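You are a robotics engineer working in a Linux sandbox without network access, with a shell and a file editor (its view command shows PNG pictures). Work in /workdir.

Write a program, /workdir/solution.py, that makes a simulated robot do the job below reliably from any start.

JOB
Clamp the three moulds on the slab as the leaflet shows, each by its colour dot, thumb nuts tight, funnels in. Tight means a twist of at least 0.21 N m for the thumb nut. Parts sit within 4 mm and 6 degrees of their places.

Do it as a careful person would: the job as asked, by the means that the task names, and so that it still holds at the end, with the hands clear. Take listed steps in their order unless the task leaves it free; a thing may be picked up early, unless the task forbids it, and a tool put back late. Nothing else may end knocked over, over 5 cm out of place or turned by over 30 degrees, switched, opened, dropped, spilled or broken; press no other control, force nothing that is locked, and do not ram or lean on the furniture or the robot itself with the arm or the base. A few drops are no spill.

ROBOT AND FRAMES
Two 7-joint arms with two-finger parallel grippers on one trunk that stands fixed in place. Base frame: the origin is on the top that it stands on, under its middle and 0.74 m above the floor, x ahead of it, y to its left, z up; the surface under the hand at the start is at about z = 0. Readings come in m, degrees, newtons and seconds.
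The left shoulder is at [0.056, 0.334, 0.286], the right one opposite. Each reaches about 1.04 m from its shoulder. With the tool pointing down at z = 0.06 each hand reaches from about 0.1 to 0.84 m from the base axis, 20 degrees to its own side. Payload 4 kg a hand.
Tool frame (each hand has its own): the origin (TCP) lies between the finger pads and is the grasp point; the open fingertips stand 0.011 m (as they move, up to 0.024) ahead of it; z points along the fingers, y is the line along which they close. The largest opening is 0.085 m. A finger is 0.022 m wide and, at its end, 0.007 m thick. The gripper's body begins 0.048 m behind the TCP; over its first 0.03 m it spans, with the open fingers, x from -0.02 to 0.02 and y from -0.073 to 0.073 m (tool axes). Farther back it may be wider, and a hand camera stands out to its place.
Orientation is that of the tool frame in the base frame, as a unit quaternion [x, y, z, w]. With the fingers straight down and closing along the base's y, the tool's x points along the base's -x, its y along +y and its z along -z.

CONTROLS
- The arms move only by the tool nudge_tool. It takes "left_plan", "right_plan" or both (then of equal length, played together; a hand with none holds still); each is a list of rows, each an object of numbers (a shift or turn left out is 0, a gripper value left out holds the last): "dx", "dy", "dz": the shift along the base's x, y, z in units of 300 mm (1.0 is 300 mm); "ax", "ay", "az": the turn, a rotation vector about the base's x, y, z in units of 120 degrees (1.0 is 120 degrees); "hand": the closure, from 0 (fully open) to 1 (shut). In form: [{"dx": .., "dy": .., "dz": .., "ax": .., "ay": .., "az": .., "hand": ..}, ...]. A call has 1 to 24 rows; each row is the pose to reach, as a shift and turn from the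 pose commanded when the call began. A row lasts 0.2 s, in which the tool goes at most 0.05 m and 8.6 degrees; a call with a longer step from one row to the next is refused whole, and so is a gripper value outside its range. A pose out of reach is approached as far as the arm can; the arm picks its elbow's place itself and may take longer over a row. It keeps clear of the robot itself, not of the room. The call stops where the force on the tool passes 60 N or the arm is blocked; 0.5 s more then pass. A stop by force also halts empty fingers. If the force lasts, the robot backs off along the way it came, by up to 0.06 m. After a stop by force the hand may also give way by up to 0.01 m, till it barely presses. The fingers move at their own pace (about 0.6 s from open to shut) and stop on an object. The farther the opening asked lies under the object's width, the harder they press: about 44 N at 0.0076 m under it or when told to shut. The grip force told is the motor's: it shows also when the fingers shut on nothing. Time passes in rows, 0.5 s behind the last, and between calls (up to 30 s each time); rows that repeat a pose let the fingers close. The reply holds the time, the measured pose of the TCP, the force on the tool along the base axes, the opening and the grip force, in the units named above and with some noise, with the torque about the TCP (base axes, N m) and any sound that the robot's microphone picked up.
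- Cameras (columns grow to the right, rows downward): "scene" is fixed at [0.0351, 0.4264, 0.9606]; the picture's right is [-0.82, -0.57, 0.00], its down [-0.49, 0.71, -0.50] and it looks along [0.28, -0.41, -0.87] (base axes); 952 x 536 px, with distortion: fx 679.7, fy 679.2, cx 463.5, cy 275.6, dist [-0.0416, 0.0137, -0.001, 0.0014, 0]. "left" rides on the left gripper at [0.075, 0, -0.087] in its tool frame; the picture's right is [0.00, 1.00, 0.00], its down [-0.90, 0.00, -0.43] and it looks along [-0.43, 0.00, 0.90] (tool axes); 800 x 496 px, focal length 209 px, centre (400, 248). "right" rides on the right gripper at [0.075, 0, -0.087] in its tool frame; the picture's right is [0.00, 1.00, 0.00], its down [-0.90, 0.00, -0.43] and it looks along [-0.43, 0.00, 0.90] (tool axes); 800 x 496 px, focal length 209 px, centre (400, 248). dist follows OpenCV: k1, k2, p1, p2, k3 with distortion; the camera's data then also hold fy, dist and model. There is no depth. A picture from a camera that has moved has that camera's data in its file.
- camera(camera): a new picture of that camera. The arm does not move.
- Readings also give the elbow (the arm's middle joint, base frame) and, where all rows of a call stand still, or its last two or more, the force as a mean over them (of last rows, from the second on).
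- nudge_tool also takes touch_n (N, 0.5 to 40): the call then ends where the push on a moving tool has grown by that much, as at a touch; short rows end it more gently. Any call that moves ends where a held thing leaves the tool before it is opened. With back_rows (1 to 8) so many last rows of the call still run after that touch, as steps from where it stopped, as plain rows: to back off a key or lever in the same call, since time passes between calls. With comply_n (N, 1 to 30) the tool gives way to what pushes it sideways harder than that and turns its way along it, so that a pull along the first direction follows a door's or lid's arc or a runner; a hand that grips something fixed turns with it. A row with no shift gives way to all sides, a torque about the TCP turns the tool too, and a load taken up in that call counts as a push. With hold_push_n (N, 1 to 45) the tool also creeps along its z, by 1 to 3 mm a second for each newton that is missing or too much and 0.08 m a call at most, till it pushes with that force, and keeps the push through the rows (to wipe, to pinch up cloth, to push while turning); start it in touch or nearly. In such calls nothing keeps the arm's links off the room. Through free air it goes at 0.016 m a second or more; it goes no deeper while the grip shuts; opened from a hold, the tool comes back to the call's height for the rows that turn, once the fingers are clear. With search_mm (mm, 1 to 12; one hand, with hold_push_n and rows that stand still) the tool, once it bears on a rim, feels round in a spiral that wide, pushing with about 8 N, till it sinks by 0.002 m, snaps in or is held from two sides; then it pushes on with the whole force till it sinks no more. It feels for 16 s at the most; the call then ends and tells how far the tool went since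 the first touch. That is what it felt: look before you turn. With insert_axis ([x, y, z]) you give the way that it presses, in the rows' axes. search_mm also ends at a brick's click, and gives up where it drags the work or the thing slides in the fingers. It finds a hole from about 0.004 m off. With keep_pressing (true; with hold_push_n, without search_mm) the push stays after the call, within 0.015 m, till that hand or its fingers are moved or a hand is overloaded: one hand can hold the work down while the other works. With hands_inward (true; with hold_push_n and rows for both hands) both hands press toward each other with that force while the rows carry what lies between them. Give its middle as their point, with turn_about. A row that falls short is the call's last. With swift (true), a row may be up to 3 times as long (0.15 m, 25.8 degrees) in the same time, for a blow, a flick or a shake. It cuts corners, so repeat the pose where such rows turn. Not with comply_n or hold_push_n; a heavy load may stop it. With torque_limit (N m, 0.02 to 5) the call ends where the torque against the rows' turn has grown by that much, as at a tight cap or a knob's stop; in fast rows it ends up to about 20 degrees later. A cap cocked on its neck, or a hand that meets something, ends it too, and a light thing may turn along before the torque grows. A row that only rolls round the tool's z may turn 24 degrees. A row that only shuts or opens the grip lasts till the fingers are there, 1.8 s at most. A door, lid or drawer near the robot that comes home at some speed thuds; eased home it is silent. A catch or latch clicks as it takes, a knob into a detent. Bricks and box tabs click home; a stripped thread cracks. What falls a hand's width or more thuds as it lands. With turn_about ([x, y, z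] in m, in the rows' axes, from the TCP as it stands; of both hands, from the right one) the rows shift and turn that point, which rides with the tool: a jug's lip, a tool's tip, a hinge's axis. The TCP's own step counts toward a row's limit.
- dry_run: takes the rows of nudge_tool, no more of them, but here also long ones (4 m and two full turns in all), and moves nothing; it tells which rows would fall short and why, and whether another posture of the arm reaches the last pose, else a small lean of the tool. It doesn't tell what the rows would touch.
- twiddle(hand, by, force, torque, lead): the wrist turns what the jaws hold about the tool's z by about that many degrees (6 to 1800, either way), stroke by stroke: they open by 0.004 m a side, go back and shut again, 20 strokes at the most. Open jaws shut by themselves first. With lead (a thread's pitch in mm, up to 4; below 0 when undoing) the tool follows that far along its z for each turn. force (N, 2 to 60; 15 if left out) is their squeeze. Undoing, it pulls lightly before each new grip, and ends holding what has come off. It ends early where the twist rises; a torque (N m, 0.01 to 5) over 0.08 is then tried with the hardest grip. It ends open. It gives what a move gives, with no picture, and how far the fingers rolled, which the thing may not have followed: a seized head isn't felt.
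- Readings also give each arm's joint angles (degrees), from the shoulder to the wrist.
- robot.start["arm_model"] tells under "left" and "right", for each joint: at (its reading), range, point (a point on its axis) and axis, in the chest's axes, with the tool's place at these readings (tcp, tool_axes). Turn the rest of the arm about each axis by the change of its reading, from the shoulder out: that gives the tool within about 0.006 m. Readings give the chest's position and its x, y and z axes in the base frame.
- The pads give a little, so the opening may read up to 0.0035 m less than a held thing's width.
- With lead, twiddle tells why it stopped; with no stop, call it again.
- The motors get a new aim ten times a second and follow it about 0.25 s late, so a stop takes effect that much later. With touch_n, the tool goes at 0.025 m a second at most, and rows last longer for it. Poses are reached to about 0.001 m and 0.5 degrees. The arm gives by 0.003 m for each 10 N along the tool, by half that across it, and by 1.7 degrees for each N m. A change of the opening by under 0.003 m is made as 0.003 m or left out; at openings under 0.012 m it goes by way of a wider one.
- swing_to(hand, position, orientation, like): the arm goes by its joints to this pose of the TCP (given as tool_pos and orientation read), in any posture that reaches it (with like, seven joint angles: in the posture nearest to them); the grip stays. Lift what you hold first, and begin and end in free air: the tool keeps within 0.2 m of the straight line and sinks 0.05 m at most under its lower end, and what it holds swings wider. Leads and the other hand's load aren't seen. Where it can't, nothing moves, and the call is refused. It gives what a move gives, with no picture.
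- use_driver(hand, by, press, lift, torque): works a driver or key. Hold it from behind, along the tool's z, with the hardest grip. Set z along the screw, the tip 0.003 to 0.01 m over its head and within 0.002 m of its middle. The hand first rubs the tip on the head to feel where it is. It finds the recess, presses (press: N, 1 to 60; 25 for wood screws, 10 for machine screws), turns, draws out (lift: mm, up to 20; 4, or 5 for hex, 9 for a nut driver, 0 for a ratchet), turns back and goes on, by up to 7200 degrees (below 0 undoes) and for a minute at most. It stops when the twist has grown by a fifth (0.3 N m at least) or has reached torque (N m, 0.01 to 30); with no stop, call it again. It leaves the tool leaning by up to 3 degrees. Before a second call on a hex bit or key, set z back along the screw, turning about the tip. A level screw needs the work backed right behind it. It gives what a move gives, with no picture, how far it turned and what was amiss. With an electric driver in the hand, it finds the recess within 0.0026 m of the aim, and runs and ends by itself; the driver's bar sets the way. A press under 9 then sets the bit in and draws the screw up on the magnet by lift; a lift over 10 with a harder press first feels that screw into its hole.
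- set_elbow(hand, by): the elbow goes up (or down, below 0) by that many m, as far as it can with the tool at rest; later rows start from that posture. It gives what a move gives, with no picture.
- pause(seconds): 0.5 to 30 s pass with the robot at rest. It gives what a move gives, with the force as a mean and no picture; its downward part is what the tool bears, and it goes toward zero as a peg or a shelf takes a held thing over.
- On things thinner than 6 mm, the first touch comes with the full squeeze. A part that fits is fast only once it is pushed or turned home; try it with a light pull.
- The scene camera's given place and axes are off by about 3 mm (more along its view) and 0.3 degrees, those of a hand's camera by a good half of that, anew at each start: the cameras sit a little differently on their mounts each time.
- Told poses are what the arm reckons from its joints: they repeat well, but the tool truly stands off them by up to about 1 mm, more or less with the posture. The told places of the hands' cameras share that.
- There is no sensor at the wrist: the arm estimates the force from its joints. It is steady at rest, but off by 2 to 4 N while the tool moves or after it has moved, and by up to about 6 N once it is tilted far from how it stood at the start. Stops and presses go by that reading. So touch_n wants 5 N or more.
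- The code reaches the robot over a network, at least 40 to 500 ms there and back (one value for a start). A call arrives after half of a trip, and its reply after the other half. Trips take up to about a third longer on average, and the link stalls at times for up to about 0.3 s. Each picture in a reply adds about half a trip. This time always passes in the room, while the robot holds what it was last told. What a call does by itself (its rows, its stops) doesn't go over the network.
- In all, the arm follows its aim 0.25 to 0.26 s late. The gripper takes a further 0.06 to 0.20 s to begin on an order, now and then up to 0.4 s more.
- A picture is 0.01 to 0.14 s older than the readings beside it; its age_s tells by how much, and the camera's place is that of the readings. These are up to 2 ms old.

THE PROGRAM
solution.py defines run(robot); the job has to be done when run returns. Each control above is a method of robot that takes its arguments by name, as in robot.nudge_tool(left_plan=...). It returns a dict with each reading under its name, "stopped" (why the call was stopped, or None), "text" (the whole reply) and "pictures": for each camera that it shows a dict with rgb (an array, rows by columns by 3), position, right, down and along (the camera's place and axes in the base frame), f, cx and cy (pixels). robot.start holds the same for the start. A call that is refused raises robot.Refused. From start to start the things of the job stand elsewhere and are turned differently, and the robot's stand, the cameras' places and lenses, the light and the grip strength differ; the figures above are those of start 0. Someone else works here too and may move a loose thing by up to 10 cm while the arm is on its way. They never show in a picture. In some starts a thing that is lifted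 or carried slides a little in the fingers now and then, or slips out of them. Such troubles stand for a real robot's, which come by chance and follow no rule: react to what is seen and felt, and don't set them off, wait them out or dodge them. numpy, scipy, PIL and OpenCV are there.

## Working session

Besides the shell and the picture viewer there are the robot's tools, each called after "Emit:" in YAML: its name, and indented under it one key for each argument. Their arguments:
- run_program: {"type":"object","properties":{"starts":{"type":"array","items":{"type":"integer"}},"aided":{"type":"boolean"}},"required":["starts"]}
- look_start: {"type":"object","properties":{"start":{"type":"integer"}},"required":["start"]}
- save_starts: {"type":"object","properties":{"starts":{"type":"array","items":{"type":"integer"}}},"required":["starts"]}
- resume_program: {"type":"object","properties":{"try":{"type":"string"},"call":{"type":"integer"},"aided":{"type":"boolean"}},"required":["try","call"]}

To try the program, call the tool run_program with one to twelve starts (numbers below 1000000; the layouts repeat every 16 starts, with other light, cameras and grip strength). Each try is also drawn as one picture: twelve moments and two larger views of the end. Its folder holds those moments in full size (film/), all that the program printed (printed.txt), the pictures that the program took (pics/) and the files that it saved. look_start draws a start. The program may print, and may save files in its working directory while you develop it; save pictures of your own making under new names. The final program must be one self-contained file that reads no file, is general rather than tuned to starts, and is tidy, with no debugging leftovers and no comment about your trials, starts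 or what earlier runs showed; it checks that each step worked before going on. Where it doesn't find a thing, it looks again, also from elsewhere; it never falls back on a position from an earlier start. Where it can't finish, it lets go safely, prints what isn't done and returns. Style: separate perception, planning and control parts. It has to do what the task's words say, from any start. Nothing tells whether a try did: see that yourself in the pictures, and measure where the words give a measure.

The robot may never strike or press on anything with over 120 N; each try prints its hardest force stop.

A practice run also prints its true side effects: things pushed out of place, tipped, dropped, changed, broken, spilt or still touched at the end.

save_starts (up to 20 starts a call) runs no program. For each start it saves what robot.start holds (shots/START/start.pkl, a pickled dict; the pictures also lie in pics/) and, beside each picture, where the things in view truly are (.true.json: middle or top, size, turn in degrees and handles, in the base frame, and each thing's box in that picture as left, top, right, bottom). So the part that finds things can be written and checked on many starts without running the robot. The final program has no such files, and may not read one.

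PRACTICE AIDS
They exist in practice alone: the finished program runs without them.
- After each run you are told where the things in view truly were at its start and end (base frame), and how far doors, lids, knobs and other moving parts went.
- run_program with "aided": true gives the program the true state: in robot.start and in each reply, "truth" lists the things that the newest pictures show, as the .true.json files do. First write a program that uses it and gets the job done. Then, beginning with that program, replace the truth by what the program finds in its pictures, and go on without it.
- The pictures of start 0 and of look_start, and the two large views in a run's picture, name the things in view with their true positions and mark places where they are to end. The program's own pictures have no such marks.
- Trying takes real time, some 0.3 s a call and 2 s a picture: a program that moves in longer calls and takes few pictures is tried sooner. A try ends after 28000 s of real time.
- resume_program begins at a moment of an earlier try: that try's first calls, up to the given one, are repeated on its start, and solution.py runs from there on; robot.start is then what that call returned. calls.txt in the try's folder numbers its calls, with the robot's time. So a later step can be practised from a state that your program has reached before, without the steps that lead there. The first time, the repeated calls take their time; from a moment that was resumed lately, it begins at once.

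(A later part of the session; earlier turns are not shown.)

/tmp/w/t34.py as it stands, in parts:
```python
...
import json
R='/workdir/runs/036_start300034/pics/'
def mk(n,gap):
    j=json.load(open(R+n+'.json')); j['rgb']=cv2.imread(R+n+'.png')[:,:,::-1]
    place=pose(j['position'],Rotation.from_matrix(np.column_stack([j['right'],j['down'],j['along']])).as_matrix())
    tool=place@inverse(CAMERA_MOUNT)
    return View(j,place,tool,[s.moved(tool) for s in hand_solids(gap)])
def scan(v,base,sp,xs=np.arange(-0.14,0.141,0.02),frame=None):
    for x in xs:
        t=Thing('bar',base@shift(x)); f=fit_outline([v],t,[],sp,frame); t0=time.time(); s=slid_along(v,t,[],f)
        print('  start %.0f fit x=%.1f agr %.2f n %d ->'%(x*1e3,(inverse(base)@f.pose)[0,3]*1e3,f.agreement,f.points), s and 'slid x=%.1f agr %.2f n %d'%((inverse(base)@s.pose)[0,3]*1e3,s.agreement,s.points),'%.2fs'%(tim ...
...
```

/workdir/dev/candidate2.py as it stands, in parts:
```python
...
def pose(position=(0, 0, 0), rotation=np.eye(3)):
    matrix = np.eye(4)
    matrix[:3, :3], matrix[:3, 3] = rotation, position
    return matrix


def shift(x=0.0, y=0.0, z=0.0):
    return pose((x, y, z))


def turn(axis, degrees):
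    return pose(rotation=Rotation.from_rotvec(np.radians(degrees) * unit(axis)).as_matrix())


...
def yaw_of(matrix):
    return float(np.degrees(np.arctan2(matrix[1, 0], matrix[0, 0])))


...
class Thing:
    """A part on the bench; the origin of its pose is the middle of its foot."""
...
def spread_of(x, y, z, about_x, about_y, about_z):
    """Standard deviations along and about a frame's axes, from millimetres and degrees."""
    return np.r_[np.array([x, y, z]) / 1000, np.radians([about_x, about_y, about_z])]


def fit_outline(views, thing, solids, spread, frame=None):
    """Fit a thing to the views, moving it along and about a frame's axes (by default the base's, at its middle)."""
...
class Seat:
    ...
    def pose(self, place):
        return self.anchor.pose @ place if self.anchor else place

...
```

```bash
cd /workdir; cp dev/candidate2.py solution.py; for r in runs/036_start300000 runs/036_start300017 runs/036_start300187 runs/037_start300034 runs/038_start300034 runs/038_start300051; do echo $r $(stat -c %y $r/pics/000_scene.png $r/film.png | cut -c12-19); done; grep -n camera runs/038_start300051/calls.txt | head -24 | tr '\n' ' '; python3 - <<'E'
import cv2,glob,numpy as np
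fs=[f for f in sorted(glob.glob('/workdir/runs/038_start300051/pics/*.png')) if int(f.split('/')[-1][:3])>0][11:23]
ims=[cv2.resize(cv2.imread(f),(450,279)) for f in fs]
for im,f in zip(ims,fs): cv2.putText(im,f.split('/')[-1],(5,20),0,0.6,(0,0,255),2)
cv2.imwrite('/tmp/w/frameseq.png',np.vstack([np.hstack(ims[i:i+4]) for i in range(0,len(ims),4)]))
E
```

```text
runs/036_start300000 00:00:00 00:00:00
runs/036_start300017 00:00:00 00:00:00
runs/036_start300187 00:00:00 00:00:00
runs/037_start300034 00:00:00 00:00:00
runs/038_start300034 00:00:00 00:00:00
runs/038_start300051 00:00:00 00:00:00
4:4 6.2 s camera 6:6 9.7 s camera 8:8 13.3 s camera 10:10 16.6 s camera 12:12 27.8 s camera 14:14 30.9 s camera 16:16 34.5 s camera 18:18 38.0 s camera 21:21 58.9 s camera 23:23 62.8 s camera 25:25 66.8 s camera 28:28 74.5 s camera 34:34 95.1 s camera 36:36 99.0 s camera 38:38 103.0 s camera 41:41 109.8 s camera 43:43 112.9 s camera 47:47 131.6 s camera 52:52 150.5 s camera 54:54 154.5 s camera 56:56 157.8 s camera 58:58 161.8 s camera 62:62 171.2 s camera 64:64 175.2 s camera 
```

View /tmp/w/frameseq.png

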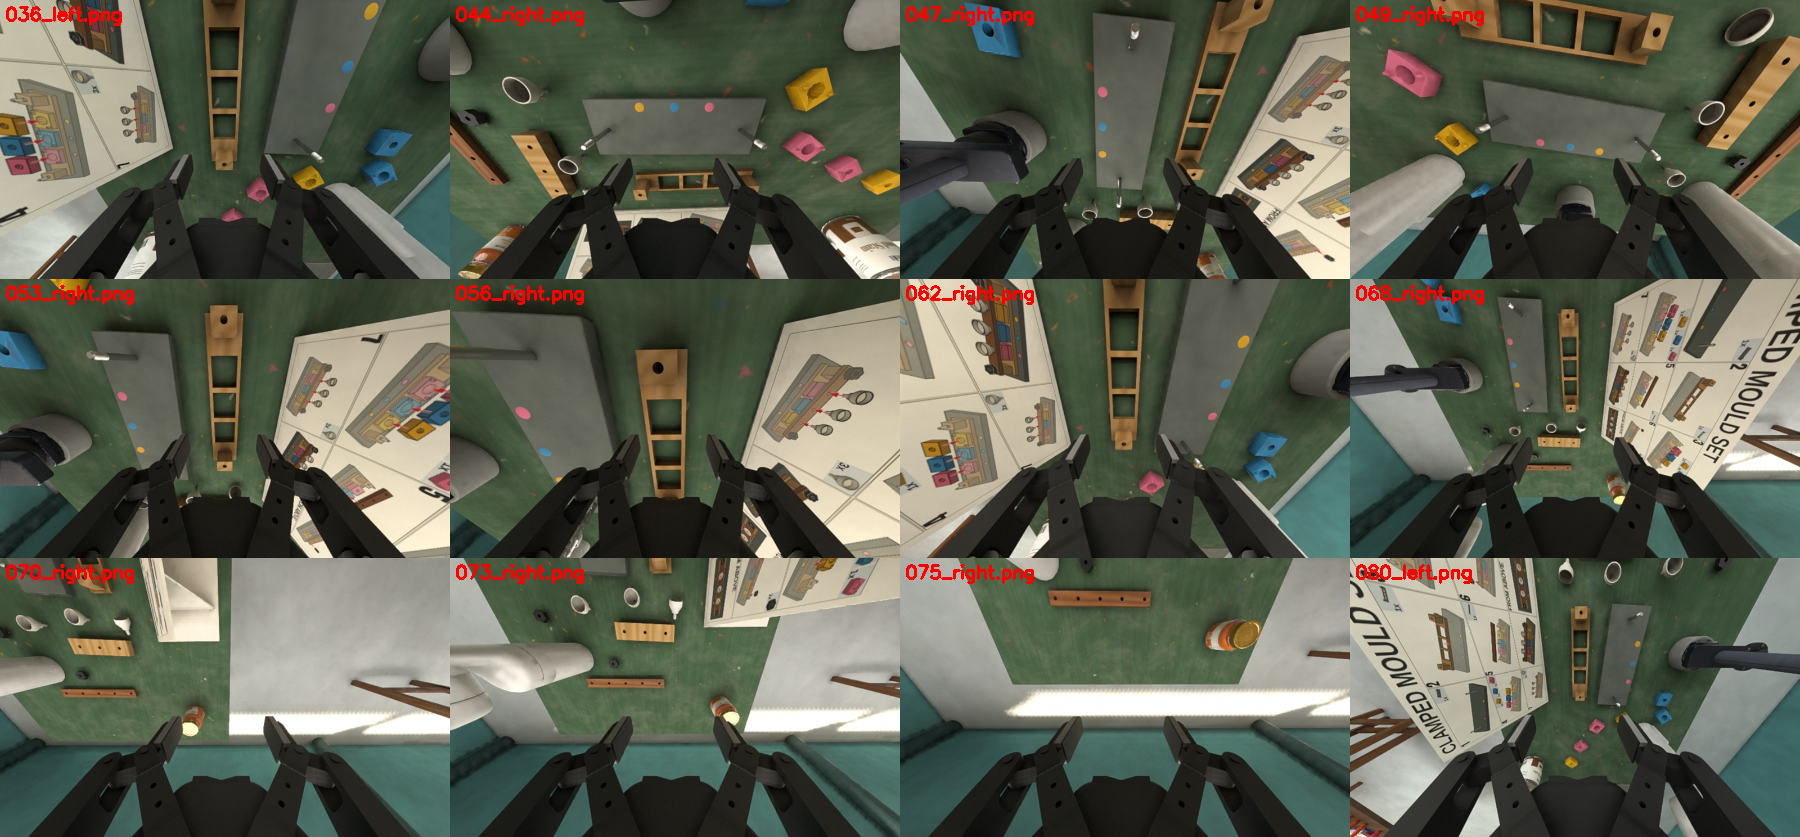

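```bash
cd /workdir; cat > /tmp/w/t51.py <<'E'
src=open('/tmp/w/t34.py').read().split("def scan")[0].replace('036_start300034','038_start300051')
exec(src)
for n in('036_left','053_right','056_right','062_right'):
    v=mk(n,0.07); out=[]
    for x in np.arange(-0.12,0.121,0.02):
        t=Thing('frame',shift(0.357,0.068)@turn(Z,90)@shift(x)); out.append(fit_outline([v],t,[],spread_of(6,6,0.7,.2,.2,3)))
    out.sort(key=lambda f:-f.agreement)
    print(n,'tool',v.tool[:3,3].round(3),[(round(f.agreement,2),f.pose[:2,3].round(3).tolist(),round(yaw_of(f.pose),1)) for f in out[:3]])
E
timeout 60 python3 /tmp/w/t51.py; md5sum solution.py dev/candidate2.py
```

```text
036_left tool [0.354 0.128 0.138] [(0.9, [0.354, 0.068], 89.7), (0.9, [0.354, 0.068], 89.7), (0.9, [0.354, 0.068], 89.8)]
053_right tool [0.356 0.066 0.137] [(0.93, [0.355, 0.065], 89.8), (0.93, [0.355, 0.065], 89.8), (0.64, [0.355, 0.075], 89.8)]
056_right tool [0.356 0.067 0.063] [(0.88, [0.344, 0.016], 90.6), (0.88, [0.344, 0.016], 90.6), (0.64, [0.345, -0.042], 90.6)]
062_right tool [0.345 0.077 0.137] [(0.88, [0.348, 0.019], 90.6), (0.88, [0.348, 0.019], 90.6), (0.57, [0.349, -0.041], 90.6)]
160427322273f99d68db3fbdf0bbc7d6  solution.py
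160427322273f99d68db3fbdf0bbc7d6  dev/candidate2.py
```

Emit:
run_program:
  starts: [400012,400029,400046,400063,400080,400097,400114,400131,400148,400165]

```text
start 400012: the program ran to its end; ended at 1184 s after 509 calls; force stops 0; side effects: none; picture: runs/039_start400012/film.png
truly, at the start (base frame, m): clamping slab middle [0.218, 0.005, 0.045], turned -43.0 degrees; pocket frame middle [0.463, 0.017, 0.023], turned 95.0 degrees; clamp bar middle [0.252, -0.223, 0.006], turned 167.0 degrees; pink mould block middle [0.522, 0.393, 0.015], turned 146.0 degrees; pink mould cover middle [0.511, 0.303, 0.011], turned -81.0 degrees; small funnel middle [0.26, -0.376, 0.022], turned -98.0 degrees; blue mould block middle [0.238, 0.336, 0.015], turned -12.0 degrees; blue mould cover middle [0.122, 0.212, 0.011], turned 79.0 degrees; small funnel middle [0.371, -0.365, 0.033], turned -91.0 degrees; yellow mould block middle [0.44, 0.243, 0.015], turned 89.0 degrees; yellow mould cover middle [0.326, 0.326, 0.011], turned -80.0 degrees; small funnel middle [0.44, -0.318, 0.022], turned 112.0 degrees; thumb nut middle [0.398, -0.461, 0.009], turned 37.0 degrees; thumb nut middle [0.489, -0.467, 0.009], turned 71.0 degrees; wood stain tin middle [0.68, 0.45, 0.059], turned -78.0 degrees; leaflet middle [0.639, -0.13, 0.133], turned -91.0 degrees
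truly, at the end (base frame, m): clamping slab middle [0.219, 0.006, 0.045], turned -42.0 degrees; pocket frame middle [0.218, 0.005, 0.045], turned 138.0 degrees; clamp bar middle [0.219, 0.005, 0.074], turned 138.0 degrees; pink mould block middle [0.174, 0.046, 0.037], turned 137.0 degrees; pink mould cover middle [0.174, 0.046, 0.057], turned 138.0 degrees; small funnel middle [0.219, 0.005, 0.086], turned -110.0 degrees; blue mould block middle [0.219, 0.005, 0.037], turned -42.0 degrees; blue mould cover middle [0.219, 0.005, 0.057], turned -42.0 degrees; small funnel middle [0.175, 0.045, 0.086], turned -72.0 degrees; yellow mould block middle [0.263, -0.036, 0.037], turned 137.0 degrees; yellow mould cover middle [0.263, -0.035, 0.057], turned -42.0 degrees; small funnel middle [0.263, -0.035, 0.086], turned -142.0 degrees; thumb nut middle [0.128, 0.088, 0.088], turned 51.0 degrees; thumb nut middle [0.309, -0.077, 0.088], turned 141.0 degrees; funnel holder middle [0.371, -0.365, 0.014], turned -91.0 degrees
a nut is tight with 0.32 N m
a nut is tight with 0.38 N m
The moulds are clamped and the funnels are in.

start 400029: the program ran to its end; ended at 1255 s after 546 calls; force stops 0; side effects: none; picture: runs/039_start400029/film.png
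truly, at the start (base frame, m): clamping slab middle [0.45, 0.117, 0.045], turned -91.0 degrees; pocket frame middle [0.675, 0.258, 0.023], turned -178.0 degrees; clamp bar middle [0.287, 0.114, 0.006], turned 105.0 degrees; pink mould block middle [0.438, -0.101, 0.015], turned -21.0 degrees; pink mould cover middle [0.821, -0.188, 0.011], turned -27.0 degrees; small funnel middle [0.104, 0.035, 0.022], turned -126.0 degrees; blue mould block middle [0.593, 0.026, 0.015], turned 142.0 degrees; blue mould cover middle [0.727, -0.108, 0.011], turned 156.0 degrees; small funnel middle [0.187, -0.052, 0.033], turned -177.0 degrees; yellow mould block middle [0.659, -0.185, 0.015], turned -3.0 degrees; yellow mould cover middle [0.783, 0.088, 0.011], turned -7.0 degrees; small funnel middle [0.149, -0.162, 0.012], turned 134.0 degrees; thumb nut middle [0.123, 0.113, 0.009], turned 146.0 degrees; thumb nut middle [0.056, -0.103, 0.009], turned -40.0 degrees; leaflet middle [0.527, -0.319, 0.133], turned -180.0 degrees; funnel holder middle [0.187, -0.052, 0.014], turned -177.0 degrees
truly, at the end (base frame, m): clamping slab middle [0.45, 0.117, 0.045], turned -91.0 degrees; pocket frame middle [0.45, 0.118, 0.045], turned 89.0 degrees; clamp bar middle [0.451, 0.118, 0.074], turned 89.0 degrees; pink mould block middle [0.451, 0.177, 0.037], turned 89.0 degrees; pink mould cover middle [0.451, 0.176, 0.057], turned 89.0 degrees; small funnel middle [0.45, 0.118, 0.086], turned -67.0 degrees; blue mould block middle [0.449, 0.117, 0.037], turned 89.0 degrees; blue mould cover middle [0.449, 0.116, 0.057], turned 89.0 degrees; small funnel middle [0.449, 0.058, 0.086], turned -148.0 degrees; yellow mould block middle [0.449, 0.057, 0.037], turned 89.0 degrees; yellow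 mould cover middle [0.449, 0.057, 0.057], turned -91.0 degrees; small funnel middle [0.451, 0.177, 0.086], turned 141.0 degrees; thumb nut middle [0.453, 0.239, 0.088], turned 153.0 degrees; thumb nut middle [0.448, -0.005, 0.088], turned -66.0 degrees
the frame is not where it was
the pink block is not where it was
a nut is tight with 0.42 N m
a nut is tight with 0.32 N m
the funnel does not sit in its place
The moulds are clamped and the funnels are in.

start 400046: the program ran to its end; ended at 1341 s after 541 calls; force stops 0; side effects: none; picture: runs/039_start400046/film.png
truly, at the start (base frame, m): clamping slab middle [0.193, 0.071, 0.045], turned -75.0 degrees; pocket frame middle [0.371, 0.034, 0.023], turned -83.0 degrees; clamp bar middle [0.409, -0.16, 0.006], turned -5.0 degrees; pink mould block middle [0.644, 0.272, 0.015], turned -68.0 degrees; pink mould cover middle [0.358, 0.48, 0.011], turned 153.0 degrees; small funnel middle [0.341, -0.16, 0.034], turned -180.0 degrees; blue mould block middle [0.456, 0.369, 0.015], turned 89.0 degrees; blue mould cover middle [0.334, 0.382, 0.011], turned -27.0 degrees; small funnel middle [0.409, -0.238, 0.022], turned -97.0 degrees; yellow mould block middle [0.33, 0.287, 0.015], turned -138.0 degrees; yellow mould cover middle [0.615, 0.428, 0.011], turned 84.0 degrees; small funnel middle [0.52, -0.23, 0.022], turned 126.0 degrees; thumb nut middle [0.231, -0.334, 0.009], turned 169.0 degrees; thumb nut middle [0.505, -0.294, 0.009], turned 119.0 degrees; wood stain tin middle [0.68, 0.55, 0.059], turned -78.0 degrees; leaflet middle [0.683, 0.006, 0.133], turned -90.0 degrees
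truly, at the end (base frame, m): clamping slab middle [0.193, 0.071, 0.045], turned -75.0 degrees; pocket frame middle [0.192, 0.071, 0.045], turned -76.0 degrees; clamp bar middle [0.193, 0.072, 0.074], turned -75.0 degrees; pink mould block middle [0.178, 0.129, 0.037], turned 104.0 degrees; pink mould cover middle [0.178, 0.128, 0.057], turned 105.0 degrees; small funnel middle [0.193, 0.071, 0.086], turned -104.0 degrees; blue mould block middle [0.193, 0.071, 0.037], turned 105.0 degrees; blue mould cover middle [0.193, 0.071, 0.057], turned -75.0 degrees; small funnel middle [0.208, 0.014, 0.086], turned -82.0 degrees; yellow mould block middle [0.207, 0.013, 0.037], turned -75.0 degrees; yellow mould cover middle [0.206, 0.013, 0.057], turned 105.0 degrees; small funnel middle [0.177, 0.13, 0.086], turned -129.0 degrees; thumb nut middle [0.223, -0.047, 0.088], turned 95.0 degrees; thumb nut middle [0.162, 0.189, 0.088], turned 139.0 degrees
the blue cover is not where it was
a nut is tight with 0.39 N m
a nut is tight with 0.39 N m
The moulds are clamped and the funnels are in.

start 400063: the program ran to its end; ended at 1320 s after 606 calls; force stops 0; side effects: none; picture: runs/039_start400063/film.png
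truly, at the start (base frame, m): clamping slab middle [0.281, -0.114, 0.045], turned -158.0 degrees; pocket frame middle [0.289, 0.082, 0.023], turned 9.0 degrees; clamp bar middle [0.386, -0.313, 0.006], turned 10.0 degrees; pink mould block middle [0.317, 0.328, 0.015], turned -50.0 degrees; pink mould cover middle [0.411, 0.26, 0.011], turned 109.0 degrees; small funnel middle [0.269, -0.338, 0.034], turned -159.0 degrees; blue mould block middle [0.488, 0.099, 0.015], turned 149.0 degrees; blue mould cover middle [0.116, 0.217, 0.011], turned 18.0 degrees; small funnel middle [0.394, -0.313, 0.034], turned 23.0 degrees; yellow mould block middle [0.299, 0.199, 0.015], turned 49.0 degrees; yellow mould cover middle [0.48, 0.434, 0.011], turned 58.0 degrees; small funnel middle [0.485, -0.337, 0.022], turned 41.0 degrees; thumb nut middle [0.133, -0.282, 0.009], turned -111.0 degrees; thumb nut middle [0.36, -0.494, 0.009], turned -137.0 degrees; leaflet middle [0.678, -0.1, 0.133], turned -91.0 degrees; funnel holder middle [0.396, -0.397, 0.014], turned -80.0 degrees
truly, at the end (base frame, m): clamping slab middle [0.281, -0.114, 0.045], turned -158.0 degrees; pocket frame middle [0.28, -0.114, 0.045], turned 22.0 degrees; clamp bar middle [0.28, -0.114, 0.074], turned 22.0 degrees; pink mould block middle [0.335, -0.091, 0.037], turned -158.0 degrees; pink mould cover middle [0.334, -0.091, 0.057], turned 22.0 degrees; small funnel middle [0.225, -0.137, 0.086], turned -107.0 degrees; blue mould block middle [0.279, -0.113, 0.037], turned -158.0 degrees; blue mould cover middle [0.28, -0.113, 0.057], turned 22.0 degrees; small funnel middle [0.335, -0.091, 0.086], turned 78.0 degrees; yellow mould block middle [0.224, -0.137, 0.037], turned 21.0 degrees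; yellow mould cover middle [0.224, -0.137, 0.057], turned 22.0 degrees; small funnel middle [0.28, -0.114, 0.086], turned 124.0 degrees; thumb nut middle [0.168, -0.161, 0.088], turned -180.0 degrees; thumb nut middle [0.394, -0.068, 0.088], turned -90.0 degrees; funnel holder middle [0.395, -0.397, 0.014], turned -80.0 degrees
a nut is tight with 0.38 N m
a nut is tight with 0.55 N m
The moulds are clamped and the funnels are in.

start 400080: the program ran to its end; ended at 1237 s after 552 calls; force stops 0; side effects: none; picture: runs/039_start400080/film.png
truly, at the start (base frame, m): clamping slab middle [0.356, -0.039, 0.045], turned -171.0 degrees; pocket frame middle [0.434, 0.104, 0.023], turned 174.0 degrees; clamp bar middle [0.269, -0.264, 0.006], turned -10.0 degrees; pink mould block middle [0.636, 0.282, 0.015], turned -74.0 degrees; pink mould cover middle [0.504, 0.416, 0.011], turned -60.0 degrees; small funnel middle [0.168, -0.247, 0.023], turned -170.0 degrees; blue mould block middle [0.376, 0.338, 0.015], turned 43.0 degrees; blue mould cover middle [0.184, 0.262, 0.011], turned 29.0 degrees; small funnel middle [0.233, -0.246, 0.034], turned -67.0 degrees; yellow mould block middle [0.472, 0.253, 0.015], turned -61.0 degrees; yellow mould cover middle [0.341, 0.208, 0.011], turned -142.0 degrees; small funnel middle [0.355, -0.425, 0.022], turned 177.0 degrees; thumb nut middle [0.279, -0.487, 0.009], turned -77.0 degrees; thumb nut middle [0.401, -0.498, 0.009], turned -122.0 degrees; wood stain tin middle [0.68, 0.45, 0.059], turned -78.0 degrees; leaflet middle [0.664, -0.175, 0.133], turned -93.0 degrees
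truly, at the end (base frame, m): clamping slab middle [0.356, -0.04, 0.045], turned -171.0 degrees; pocket frame middle [0.356, -0.04, 0.045], turned -171.0 degrees; clamp bar middle [0.355, -0.039, 0.074], turned 9.0 degrees; pink mould block middle [0.415, -0.03, 0.037], turned -171.0 degrees; pink mould cover middle [0.415, -0.029, 0.057], turned -171.0 degrees; small funnel middle [0.414, -0.029, 0.086], turned 165.0 degrees; blue mould cover middle [0.354, -0.039, 0.057], turned 9.0 degrees; small funnel middle [0.355, -0.038, 0.086], turned 2.0 degrees; yellow mould cover middle [0.296, -0.049, 0.057], turned -171.0 degrees; small funnel middle [0.297, -0.048, 0.086], turned -176.0 degrees; thumb nut middle [0.235, -0.058, 0.088], turned 45.0 degrees; thumb nut middle [0.476, -0.021, 0.088], turned -80.0 degrees; funnel holder middle [0.373, -0.369, 0.014], turned -91.0 degrees
a nut is tight with 0.42 N m
a nut is tight with 0.49 N m
The moulds are clamped and the funnels are in.

start 400097: the program ran to its end; ended at 1345 s after 570 calls; force stops 0; side effects: none; picture: runs/039_start400097/film.png
truly, at the start (base frame, m): clamping slab middle [0.28, 0.139, 0.045], turned 12.0 degrees; pocket frame middle [0.39, 0.453, 0.023], turned -9.0 degrees; clamp bar middle [0.324, 0.005, 0.006], turned -6.0 degrees; pink mould block middle [0.072, 0.56, 0.015], turned -174.0 degrees; pink mould cover middle [0.201, 0.603, 0.011], turned -73.0 degrees; small funnel middle [0.259, -0.031, 0.022], turned 21.0 degrees; blue mould block middle [0.326, 0.325, 0.015], turned 130.0 degrees; blue mould cover middle [0.366, 0.557, 0.011], turned -9.0 degrees; small funnel middle [0.316, -0.032, 0.015], turned -9.0 degrees; yellow mould block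 middle [0.442, 0.28, 0.015], turned -81.0 degrees; yellow mould cover middle [0.321, 0.678, 0.011], turned 17.0 degrees; small funnel middle [0.533, -0.043, 0.022], turned -1.0 degrees; thumb nut middle [0.382, -0.169, 0.009], turned -59.0 degrees; thumb nut middle [0.549, -0.136, 0.009], turned 58.0 degrees; funnel holder middle [0.31, -0.079, 0.014], turned -96.0 degrees; wood stain tin middle [0.68, 0.75, 0.059], turned -78.0 degrees
truly, at the end (base frame, m): clamping slab middle [0.28, 0.139, 0.045], turned 12.0 degrees; pocket frame middle [0.28, 0.139, 0.045], turned 12.0 degrees; clamp bar middle [0.28, 0.138, 0.074], turned 12.0 degrees; pink mould block middle [0.222, 0.127, 0.037], turned 12.0 degrees; pink mould cover middle [0.222, 0.127, 0.057], turned -168.0 degrees; small funnel middle [0.339, 0.152, 0.086], turned 63.0 degrees; blue mould block middle [0.281, 0.139, 0.037], turned -168.0 degrees; blue mould cover middle [0.281, 0.139, 0.057], turned -168.0 degrees; small funnel middle [0.28, 0.138, 0.086], turned -58.0 degrees; yellow mould block middle [0.34, 0.151, 0.037], turned -168.0 degrees; yellow mould cover middle [0.34, 0.151, 0.057], turned -168.0 degrees; small funnel middle [0.221, 0.126, 0.086], turned 68.0 degrees; thumb nut middle [0.161, 0.113, 0.088], turned -26.0 degrees; thumb nut middle [0.399, 0.165, 0.088], turned 82.0 degrees
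the part slipped out of the fingers
a nut is tight with 0.60 N m
a nut is tight with 0.42 N m
The moulds are clamped and the funnels are in.

start 400114: the program ran to its end; ended at 1545 s after 682 calls; force stops 0; side effects: none; picture: runs/039_start400114/film.png
truly, at the start (base frame, m): clamping slab middle [0.298, -0.081, 0.045], turned -90.0 degrees; pocket frame middle [0.209, 0.153, 0.023], turned -173.0 degrees; clamp bar middle [0.369, -0.281, 0.006], turned -1.0 degrees; pink mould block middle [0.417, 0.078, 0.015], turned 37.0 degrees; pink mould cover middle [0.212, 0.289, 0.011], turned -126.0 degrees; small funnel middle [0.256, -0.278, 0.034], turned 111.0 degrees; blue mould block middle [0.333, 0.292, 0.015], turned 44.0 degrees; blue mould cover middle [0.386, 0.432, 0.011], turned 84.0 degrees; small funnel middle [0.362, -0.279, 0.034], turned -92.0 degrees; yellow mould block middle [0.558, 0.206, 0.015], turned -42.0 degrees; yellow mould cover middle [0.313, 0.476, 0.011], turned 90.0 degrees; small funnel middle [0.453, -0.398, 0.012], turned -53.0 degrees; thumb nut middle [0.276, -0.443, 0.009], turned -134.0 degrees; thumb nut middle [0.489, -0.498, 0.009], turned -31.0 degrees; leaflet middle [0.672, -0.171, 0.133], turned -89.0 degrees; funnel holder middle [0.366, -0.358, 0.014], turned -84.0 degrees
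truly, at the end (base frame, m): clamping slab middle [0.298, -0.081, 0.045], turned -90.0 degrees; pocket frame middle [0.298, -0.08, 0.045], turned 90.0 degrees; clamp bar middle [0.298, -0.081, 0.074], turned 90.0 degrees; pink mould block middle [0.297, -0.021, 0.037], turned 90.0 degrees; pink mould cover middle [0.297, -0.021, 0.057], turned -90.0 degrees; small funnel middle [0.298, -0.141, 0.086], turned 114.0 degrees; blue mould block middle [0.298, -0.081, 0.037], turned 90.0 degrees; blue mould cover middle [0.299, -0.082, 0.057], turned 90.0 degrees; small funnel middle [0.298, -0.081, 0.086], turned -94.0 degrees; yellow mould block middle [0.298, -0.141, 0.037], turned -91.0 degrees; yellow mould cover middle [0.297, -0.141, 0.057], turned 90.0 degrees; small funnel middle [0.298, -0.02, 0.086], turned 11.0 degrees; thumb nut middle [0.298, 0.041, 0.088], turned -155.0 degrees; thumb nut middle [0.298, -0.203, 0.088], turned -51.0 degrees; funnel holder middle [0.364, -0.36, 0.014], turned -85.0 degrees
the part slipped out of the fingers
the part slipped out of the fingers
a nut is tight with 0.45 N m
a nut is tight with 0.39 N m
The moulds are clamped and the funnels are in.

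start 400131: the program ran to its end; ended at 1405 s after 584 calls; force stops 0; side effects: none; picture: runs/039_start400131/film.png
truly, at the start (base frame, m): clamping slab middle [0.215, 0.029, 0.045], turned -93.0 degrees; pocket frame middle [0.357, 0.068, 0.023], turned 90.0 degrees; clamp bar middle [0.204, -0.418, 0.006], turned -1.0 degrees; pink mould block middle [0.269, 0.295, 0.015], turned 55.0 degrees; pink mould cover middle [0.334, 0.414, 0.011], turned -137.0 degrees; blue mould block middle [0.002, 0.241, 0.015], turned -48.0 degrees; blue mould cover middle [0.026, 0.163, 0.011], turned -96.0 degrees; small funnel middle [0.274, -0.181, 0.022], turned -26.0 degrees; yellow mould block middle [0.16, 0.26, 0.015], turned -142.0 degrees; yellow mould cover middle [0.381, 0.53, 0.011], turned 135.0 degrees; small funnel middle [0.384, -0.201, 0.012], turned 16.0 degrees; thumb nut middle [-0.002, -0.215, 0.009], turned 158.0 degrees; thumb nut middle [0.177, -0.348, 0.009], turned 106.0 degrees; leaflet middle [0.566, -0.031, 0.133], turned -90.0 degrees; wood stain tin middle [0.58, 0.55, 0.059], turned -78.0 degrees; funnel holder middle [0.296, -0.257, 0.014], turned -93.0 degrees
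truly, at the end (base frame, m): clamping slab middle [0.215, 0.03, 0.045], turned -93.0 degrees; pocket frame middle [0.215, 0.029, 0.045], turned 87.0 degrees; clamp bar middle [0.215, 0.03, 0.074], turned 87.0 degrees; pink mould block middle [0.217, 0.088, 0.037], turned 87.0 degrees; pink mould cover middle [0.217, 0.088, 0.057], turned 88.0 degrees; small funnel middle [0.215, 0.03, 0.086], turned -6.0 degrees; blue mould block middle [0.214, 0.028, 0.037], turned 87.0 degrees; blue mould cover middle [0.214, 0.028, 0.057], turned 87.0 degrees; small funnel middle [0.212, -0.03, 0.086], turned 1.0 degrees; yellow mould block middle [0.212, -0.031, 0.037], turned -93.0 degrees; yellow mould cover middle [0.212, -0.031, 0.057], turned 88.0 degrees; small funnel middle [0.218, 0.09, 0.086], turned 45.0 degrees; thumb nut middle [0.221, 0.151, 0.088], turned -144.0 degrees; thumb nut middle [0.209, -0.092, 0.088], turned 81.0 degrees; lid middle [0.56, -0.51, 0.1], turned -107.0 degrees; wood stain tin middle [0.58, 0.55, 0.059], turned -78.0 degrees
a nut is tight with 0.37 N m
a nut is tight with 0.32 N m
The moulds are clamped and the funnels are in.

start 400148: the program ran to its end; ended at 1127 s after 515 calls; force stops 0; side effects: none; picture: runs/039_start400148/film.png
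truly, at the start (base frame, m): clamping slab middle [0.272, 0.069, 0.045], turned 176.0 degrees; pocket frame middle [0.134, 0.526, 0.023], turned -67.0 degrees; clamp bar middle [0.389, -0.34, 0.006], turned 12.0 degrees; pink mould block middle [0.412, 0.312, 0.015], turned 70.0 degrees; pink mould cover middle [0.287, 0.244, 0.011], turned 17.0 degrees; small funnel middle [0.198, -0.066, 0.022], turned -172.0 degrees; blue mould block middle [0.423, 0.491, 0.015], turned 99.0 degrees; blue mould cover middle [0.453, 0.572, 0.011], turned 83.0 degrees; small funnel middle [0.292, -0.048, 0.022], turned 170.0 degrees; yellow mould block middle [0.155, 0.241, 0.015], turned -142.0 degrees; yellow mould cover middle [0.327, 0.556, 0.011], turned 6.0 degrees; small funnel middle [0.325, -0.157, 0.022], turned -146.0 degrees; thumb nut middle [0.175, -0.218, 0.009], turned -136.0 degrees; thumb nut middle [0.461, -0.15, 0.009], turned -99.0 degrees; leaflet middle [0.591, 0.096, 0.133], turned -89.0 degrees; funnel holder middle [0.32, -0.12, 0.014], turned -90.0 degrees
truly, at the end (base frame, m): clamping slab middle [0.272, 0.07, 0.045], turned 176.0 degrees; pocket frame middle [0.272, 0.069, 0.045], turned 176.0 degrees; clamp bar middle [0.273, 0.07, 0.074], turned 176.0 degrees; pink mould block middle [0.332, 0.065, 0.037], turned -4.0 degrees; pink mould cover middle [0.331, 0.065, 0.057], turned -4.0 degrees; small funnel middle [0.273, 0.07, 0.086], turned -146.0 degrees; blue mould block middle [0.272, 0.069, 0.037], turned -4.0 degrees; blue mould cover middle [0.272, 0.07, 0.057], turned -4.0 degrees; small funnel middle [0.333, 0.065, 0.086], turned -164.0 degrees; yellow mould block middle [0.212, 0.073, 0.037], turned 176.0 degrees; yellow mould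 cover middle [0.212, 0.073, 0.057], turned 176.0 degrees; small funnel middle [0.213, 0.073, 0.086], turned -119.0 degrees; thumb nut middle [0.151, 0.078, 0.088], turned 149.0 degrees; thumb nut middle [0.394, 0.062, 0.088], turned -90.0 degrees
a nut is tight with 0.44 N m
a nut is tight with 0.29 N m
The moulds are clamped and the funnels are in.

start 400165: the program ran to its end; ended at 1276 s after 531 calls; force stops 0; side effects: none; picture: runs/039_start400165/film.png
truly, at the start (base frame, m): clamping slab middle [0.229, 0.057, 0.045], turned -46.0 degrees; pocket frame middle [0.454, 0.151, 0.023], turned -90.0 degrees; clamp bar middle [0.252, -0.146, 0.006], turned -1.0 degrees; pink mould block middle [0.365, 0.287, 0.015], turned -22.0 degrees; pink mould cover middle [0.206, 0.42, 0.011], turned 41.0 degrees; small funnel middle [0.221, -0.293, 0.022], turned -74.0 degrees; blue mould block middle [0.359, 0.396, 0.015], turned -131.0 degrees; blue mould cover middle [0.258, 0.276, 0.011], turned -10.0 degrees; small funnel middle [0.308, -0.243, 0.033], turned -87.0 degrees; yellow mould block middle [0.649, 0.39, 0.015], turned 69.0 degrees; yellow mould cover middle [0.237, 0.568, 0.011], turned 165.0 degrees; small funnel middle [0.412, -0.273, 0.022], turned -169.0 degrees; thumb nut middle [0.182, -0.419, 0.009], turned -119.0 degrees; thumb nut middle [0.359, -0.374, 0.009], turned -173.0 degrees; leaflet middle [0.651, -0.048, 0.133], turned -89.0 degrees; wood stain tin middle [0.68, 0.55, 0.059], turned -78.0 degrees
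truly, at the end (base frame, m): clamping slab middle [0.228, 0.057, 0.045], turned -46.0 degrees; pocket frame middle [0.228, 0.057, 0.045], turned -47.0 degrees; clamp bar middle [0.228, 0.057, 0.074], turned -46.0 degrees; pink mould block middle [0.187, 0.1, 0.037], turned -47.0 degrees; pink mould cover middle [0.187, 0.1, 0.057], turned -47.0 degrees; small funnel middle [0.228, 0.057, 0.086], turned -61.0 degrees; blue mould block middle [0.229, 0.057, 0.037], turned 133.0 degrees; blue mould cover middle [0.229, 0.057, 0.057], turned -46.0 degrees; small funnel middle [0.187, 0.1, 0.086], turned -13.0 degrees; yellow mould block middle [0.269, 0.012, 0.037], turned -47.0 degrees; yellow mould cover middle [0.269, 0.012, 0.057], turned 134.0 degrees; small funnel middle [0.27, 0.013, 0.086], turned -94.0 degrees; thumb nut middle [0.312, -0.032, 0.088], turned -178.0 degrees; thumb nut middle [0.144, 0.145, 0.088], turned -79.0 degrees
the pink block is not where it was
a nut is tight with 0.40 N m
a nut is tight with 0.47 N m
The moulds are clamped and the funnels are in.
```

```bash
cd /workdir; md5sum solution.py runs/039_start400012/solution.py; grep -nE "open\(|pickle|truth|LOG|DRAW|import " solution.py; python3 - <<'E'
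import cv2,glob,numpy as np
ims=[]
for r in sorted(glob.glob('/workdir/runs/039_*')):
    f=sorted(glob.glob(r+'/pics/*.png'),key=lambda f:int(f.split('/')[-1].split('_')[0]))[-1]
    im=cv2.resize(cv2.imread(f)[20:330,130:670],(486,279)); cv2.putText(im,r[-6:],(5,20),0,0.6,(0,0,255),2); ims.append(im)
ims+=[0*ims[0]]*2
cv2.imwrite('/tmp/w/ends039.png',np.vstack([np.hstack(ims[i:i+4]) for i in range(0,12,4)]))
E
```

```text
160427322273f99d68db3fbdf0bbc7d6  solution.py
160427322273f99d68db3fbdf0bbc7d6  runs/039_start400012/solution.py
3:import copy
4:import itertools
5:from contextlib import suppress
6:from dataclasses import dataclass, field, replace
7:from functools import cached_property
9:import cv2
10:import numpy as np
11:from scipy import ndimage
12:from scipy.sparse.csgraph import shortest_path
13:from scipy.spatial.transform import Rotation
```

View /tmp/w/ends039.png

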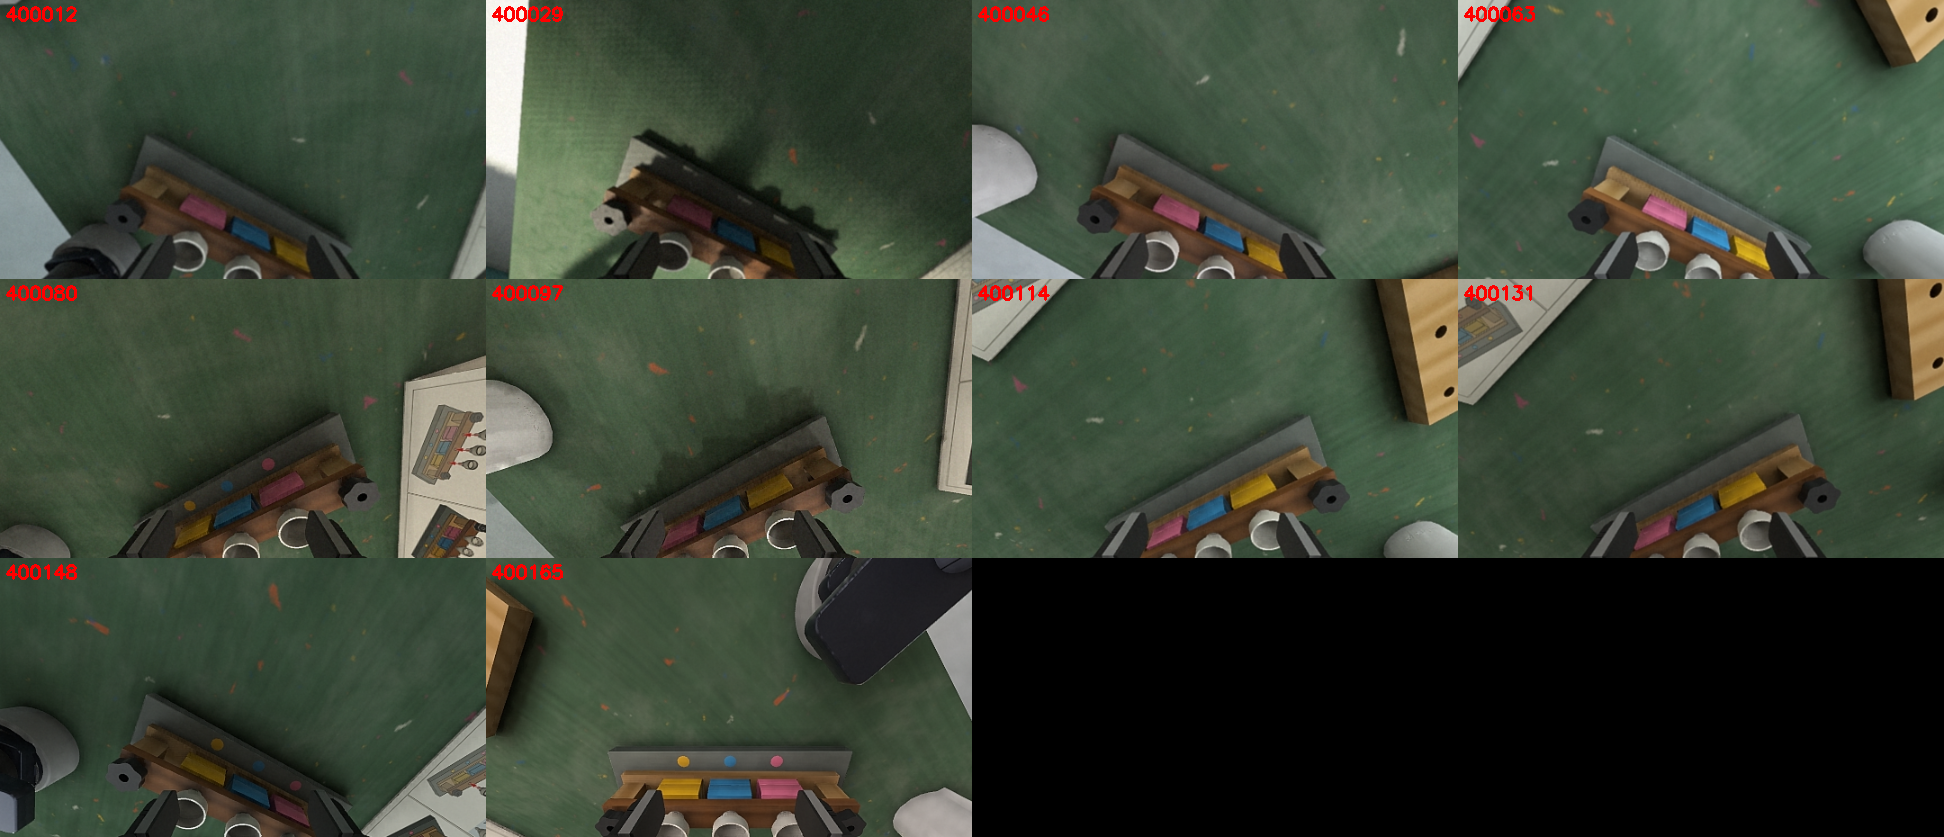

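View /workdir/runs/039_start400080/film.png

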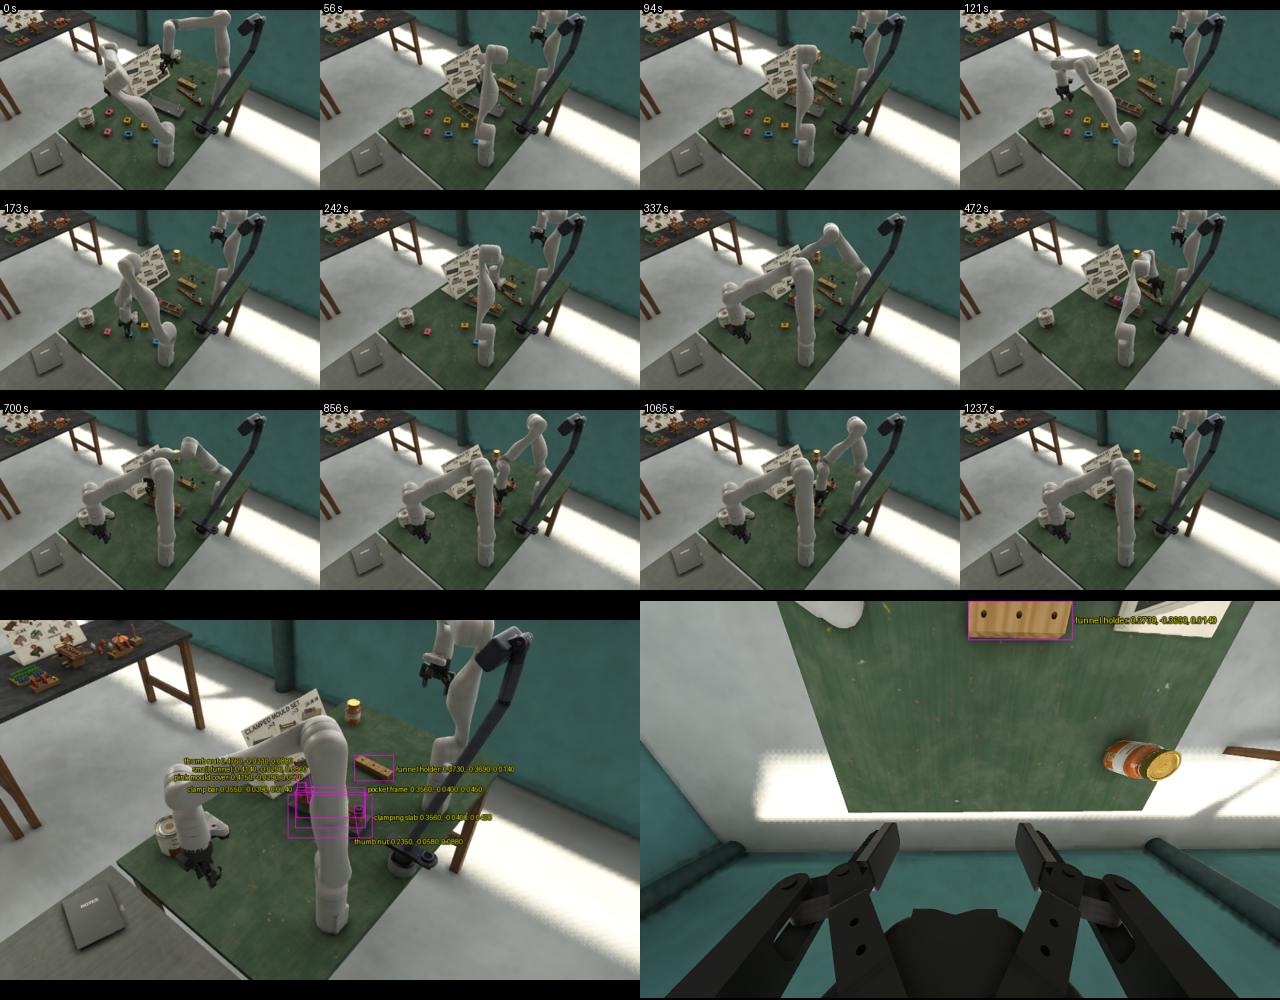

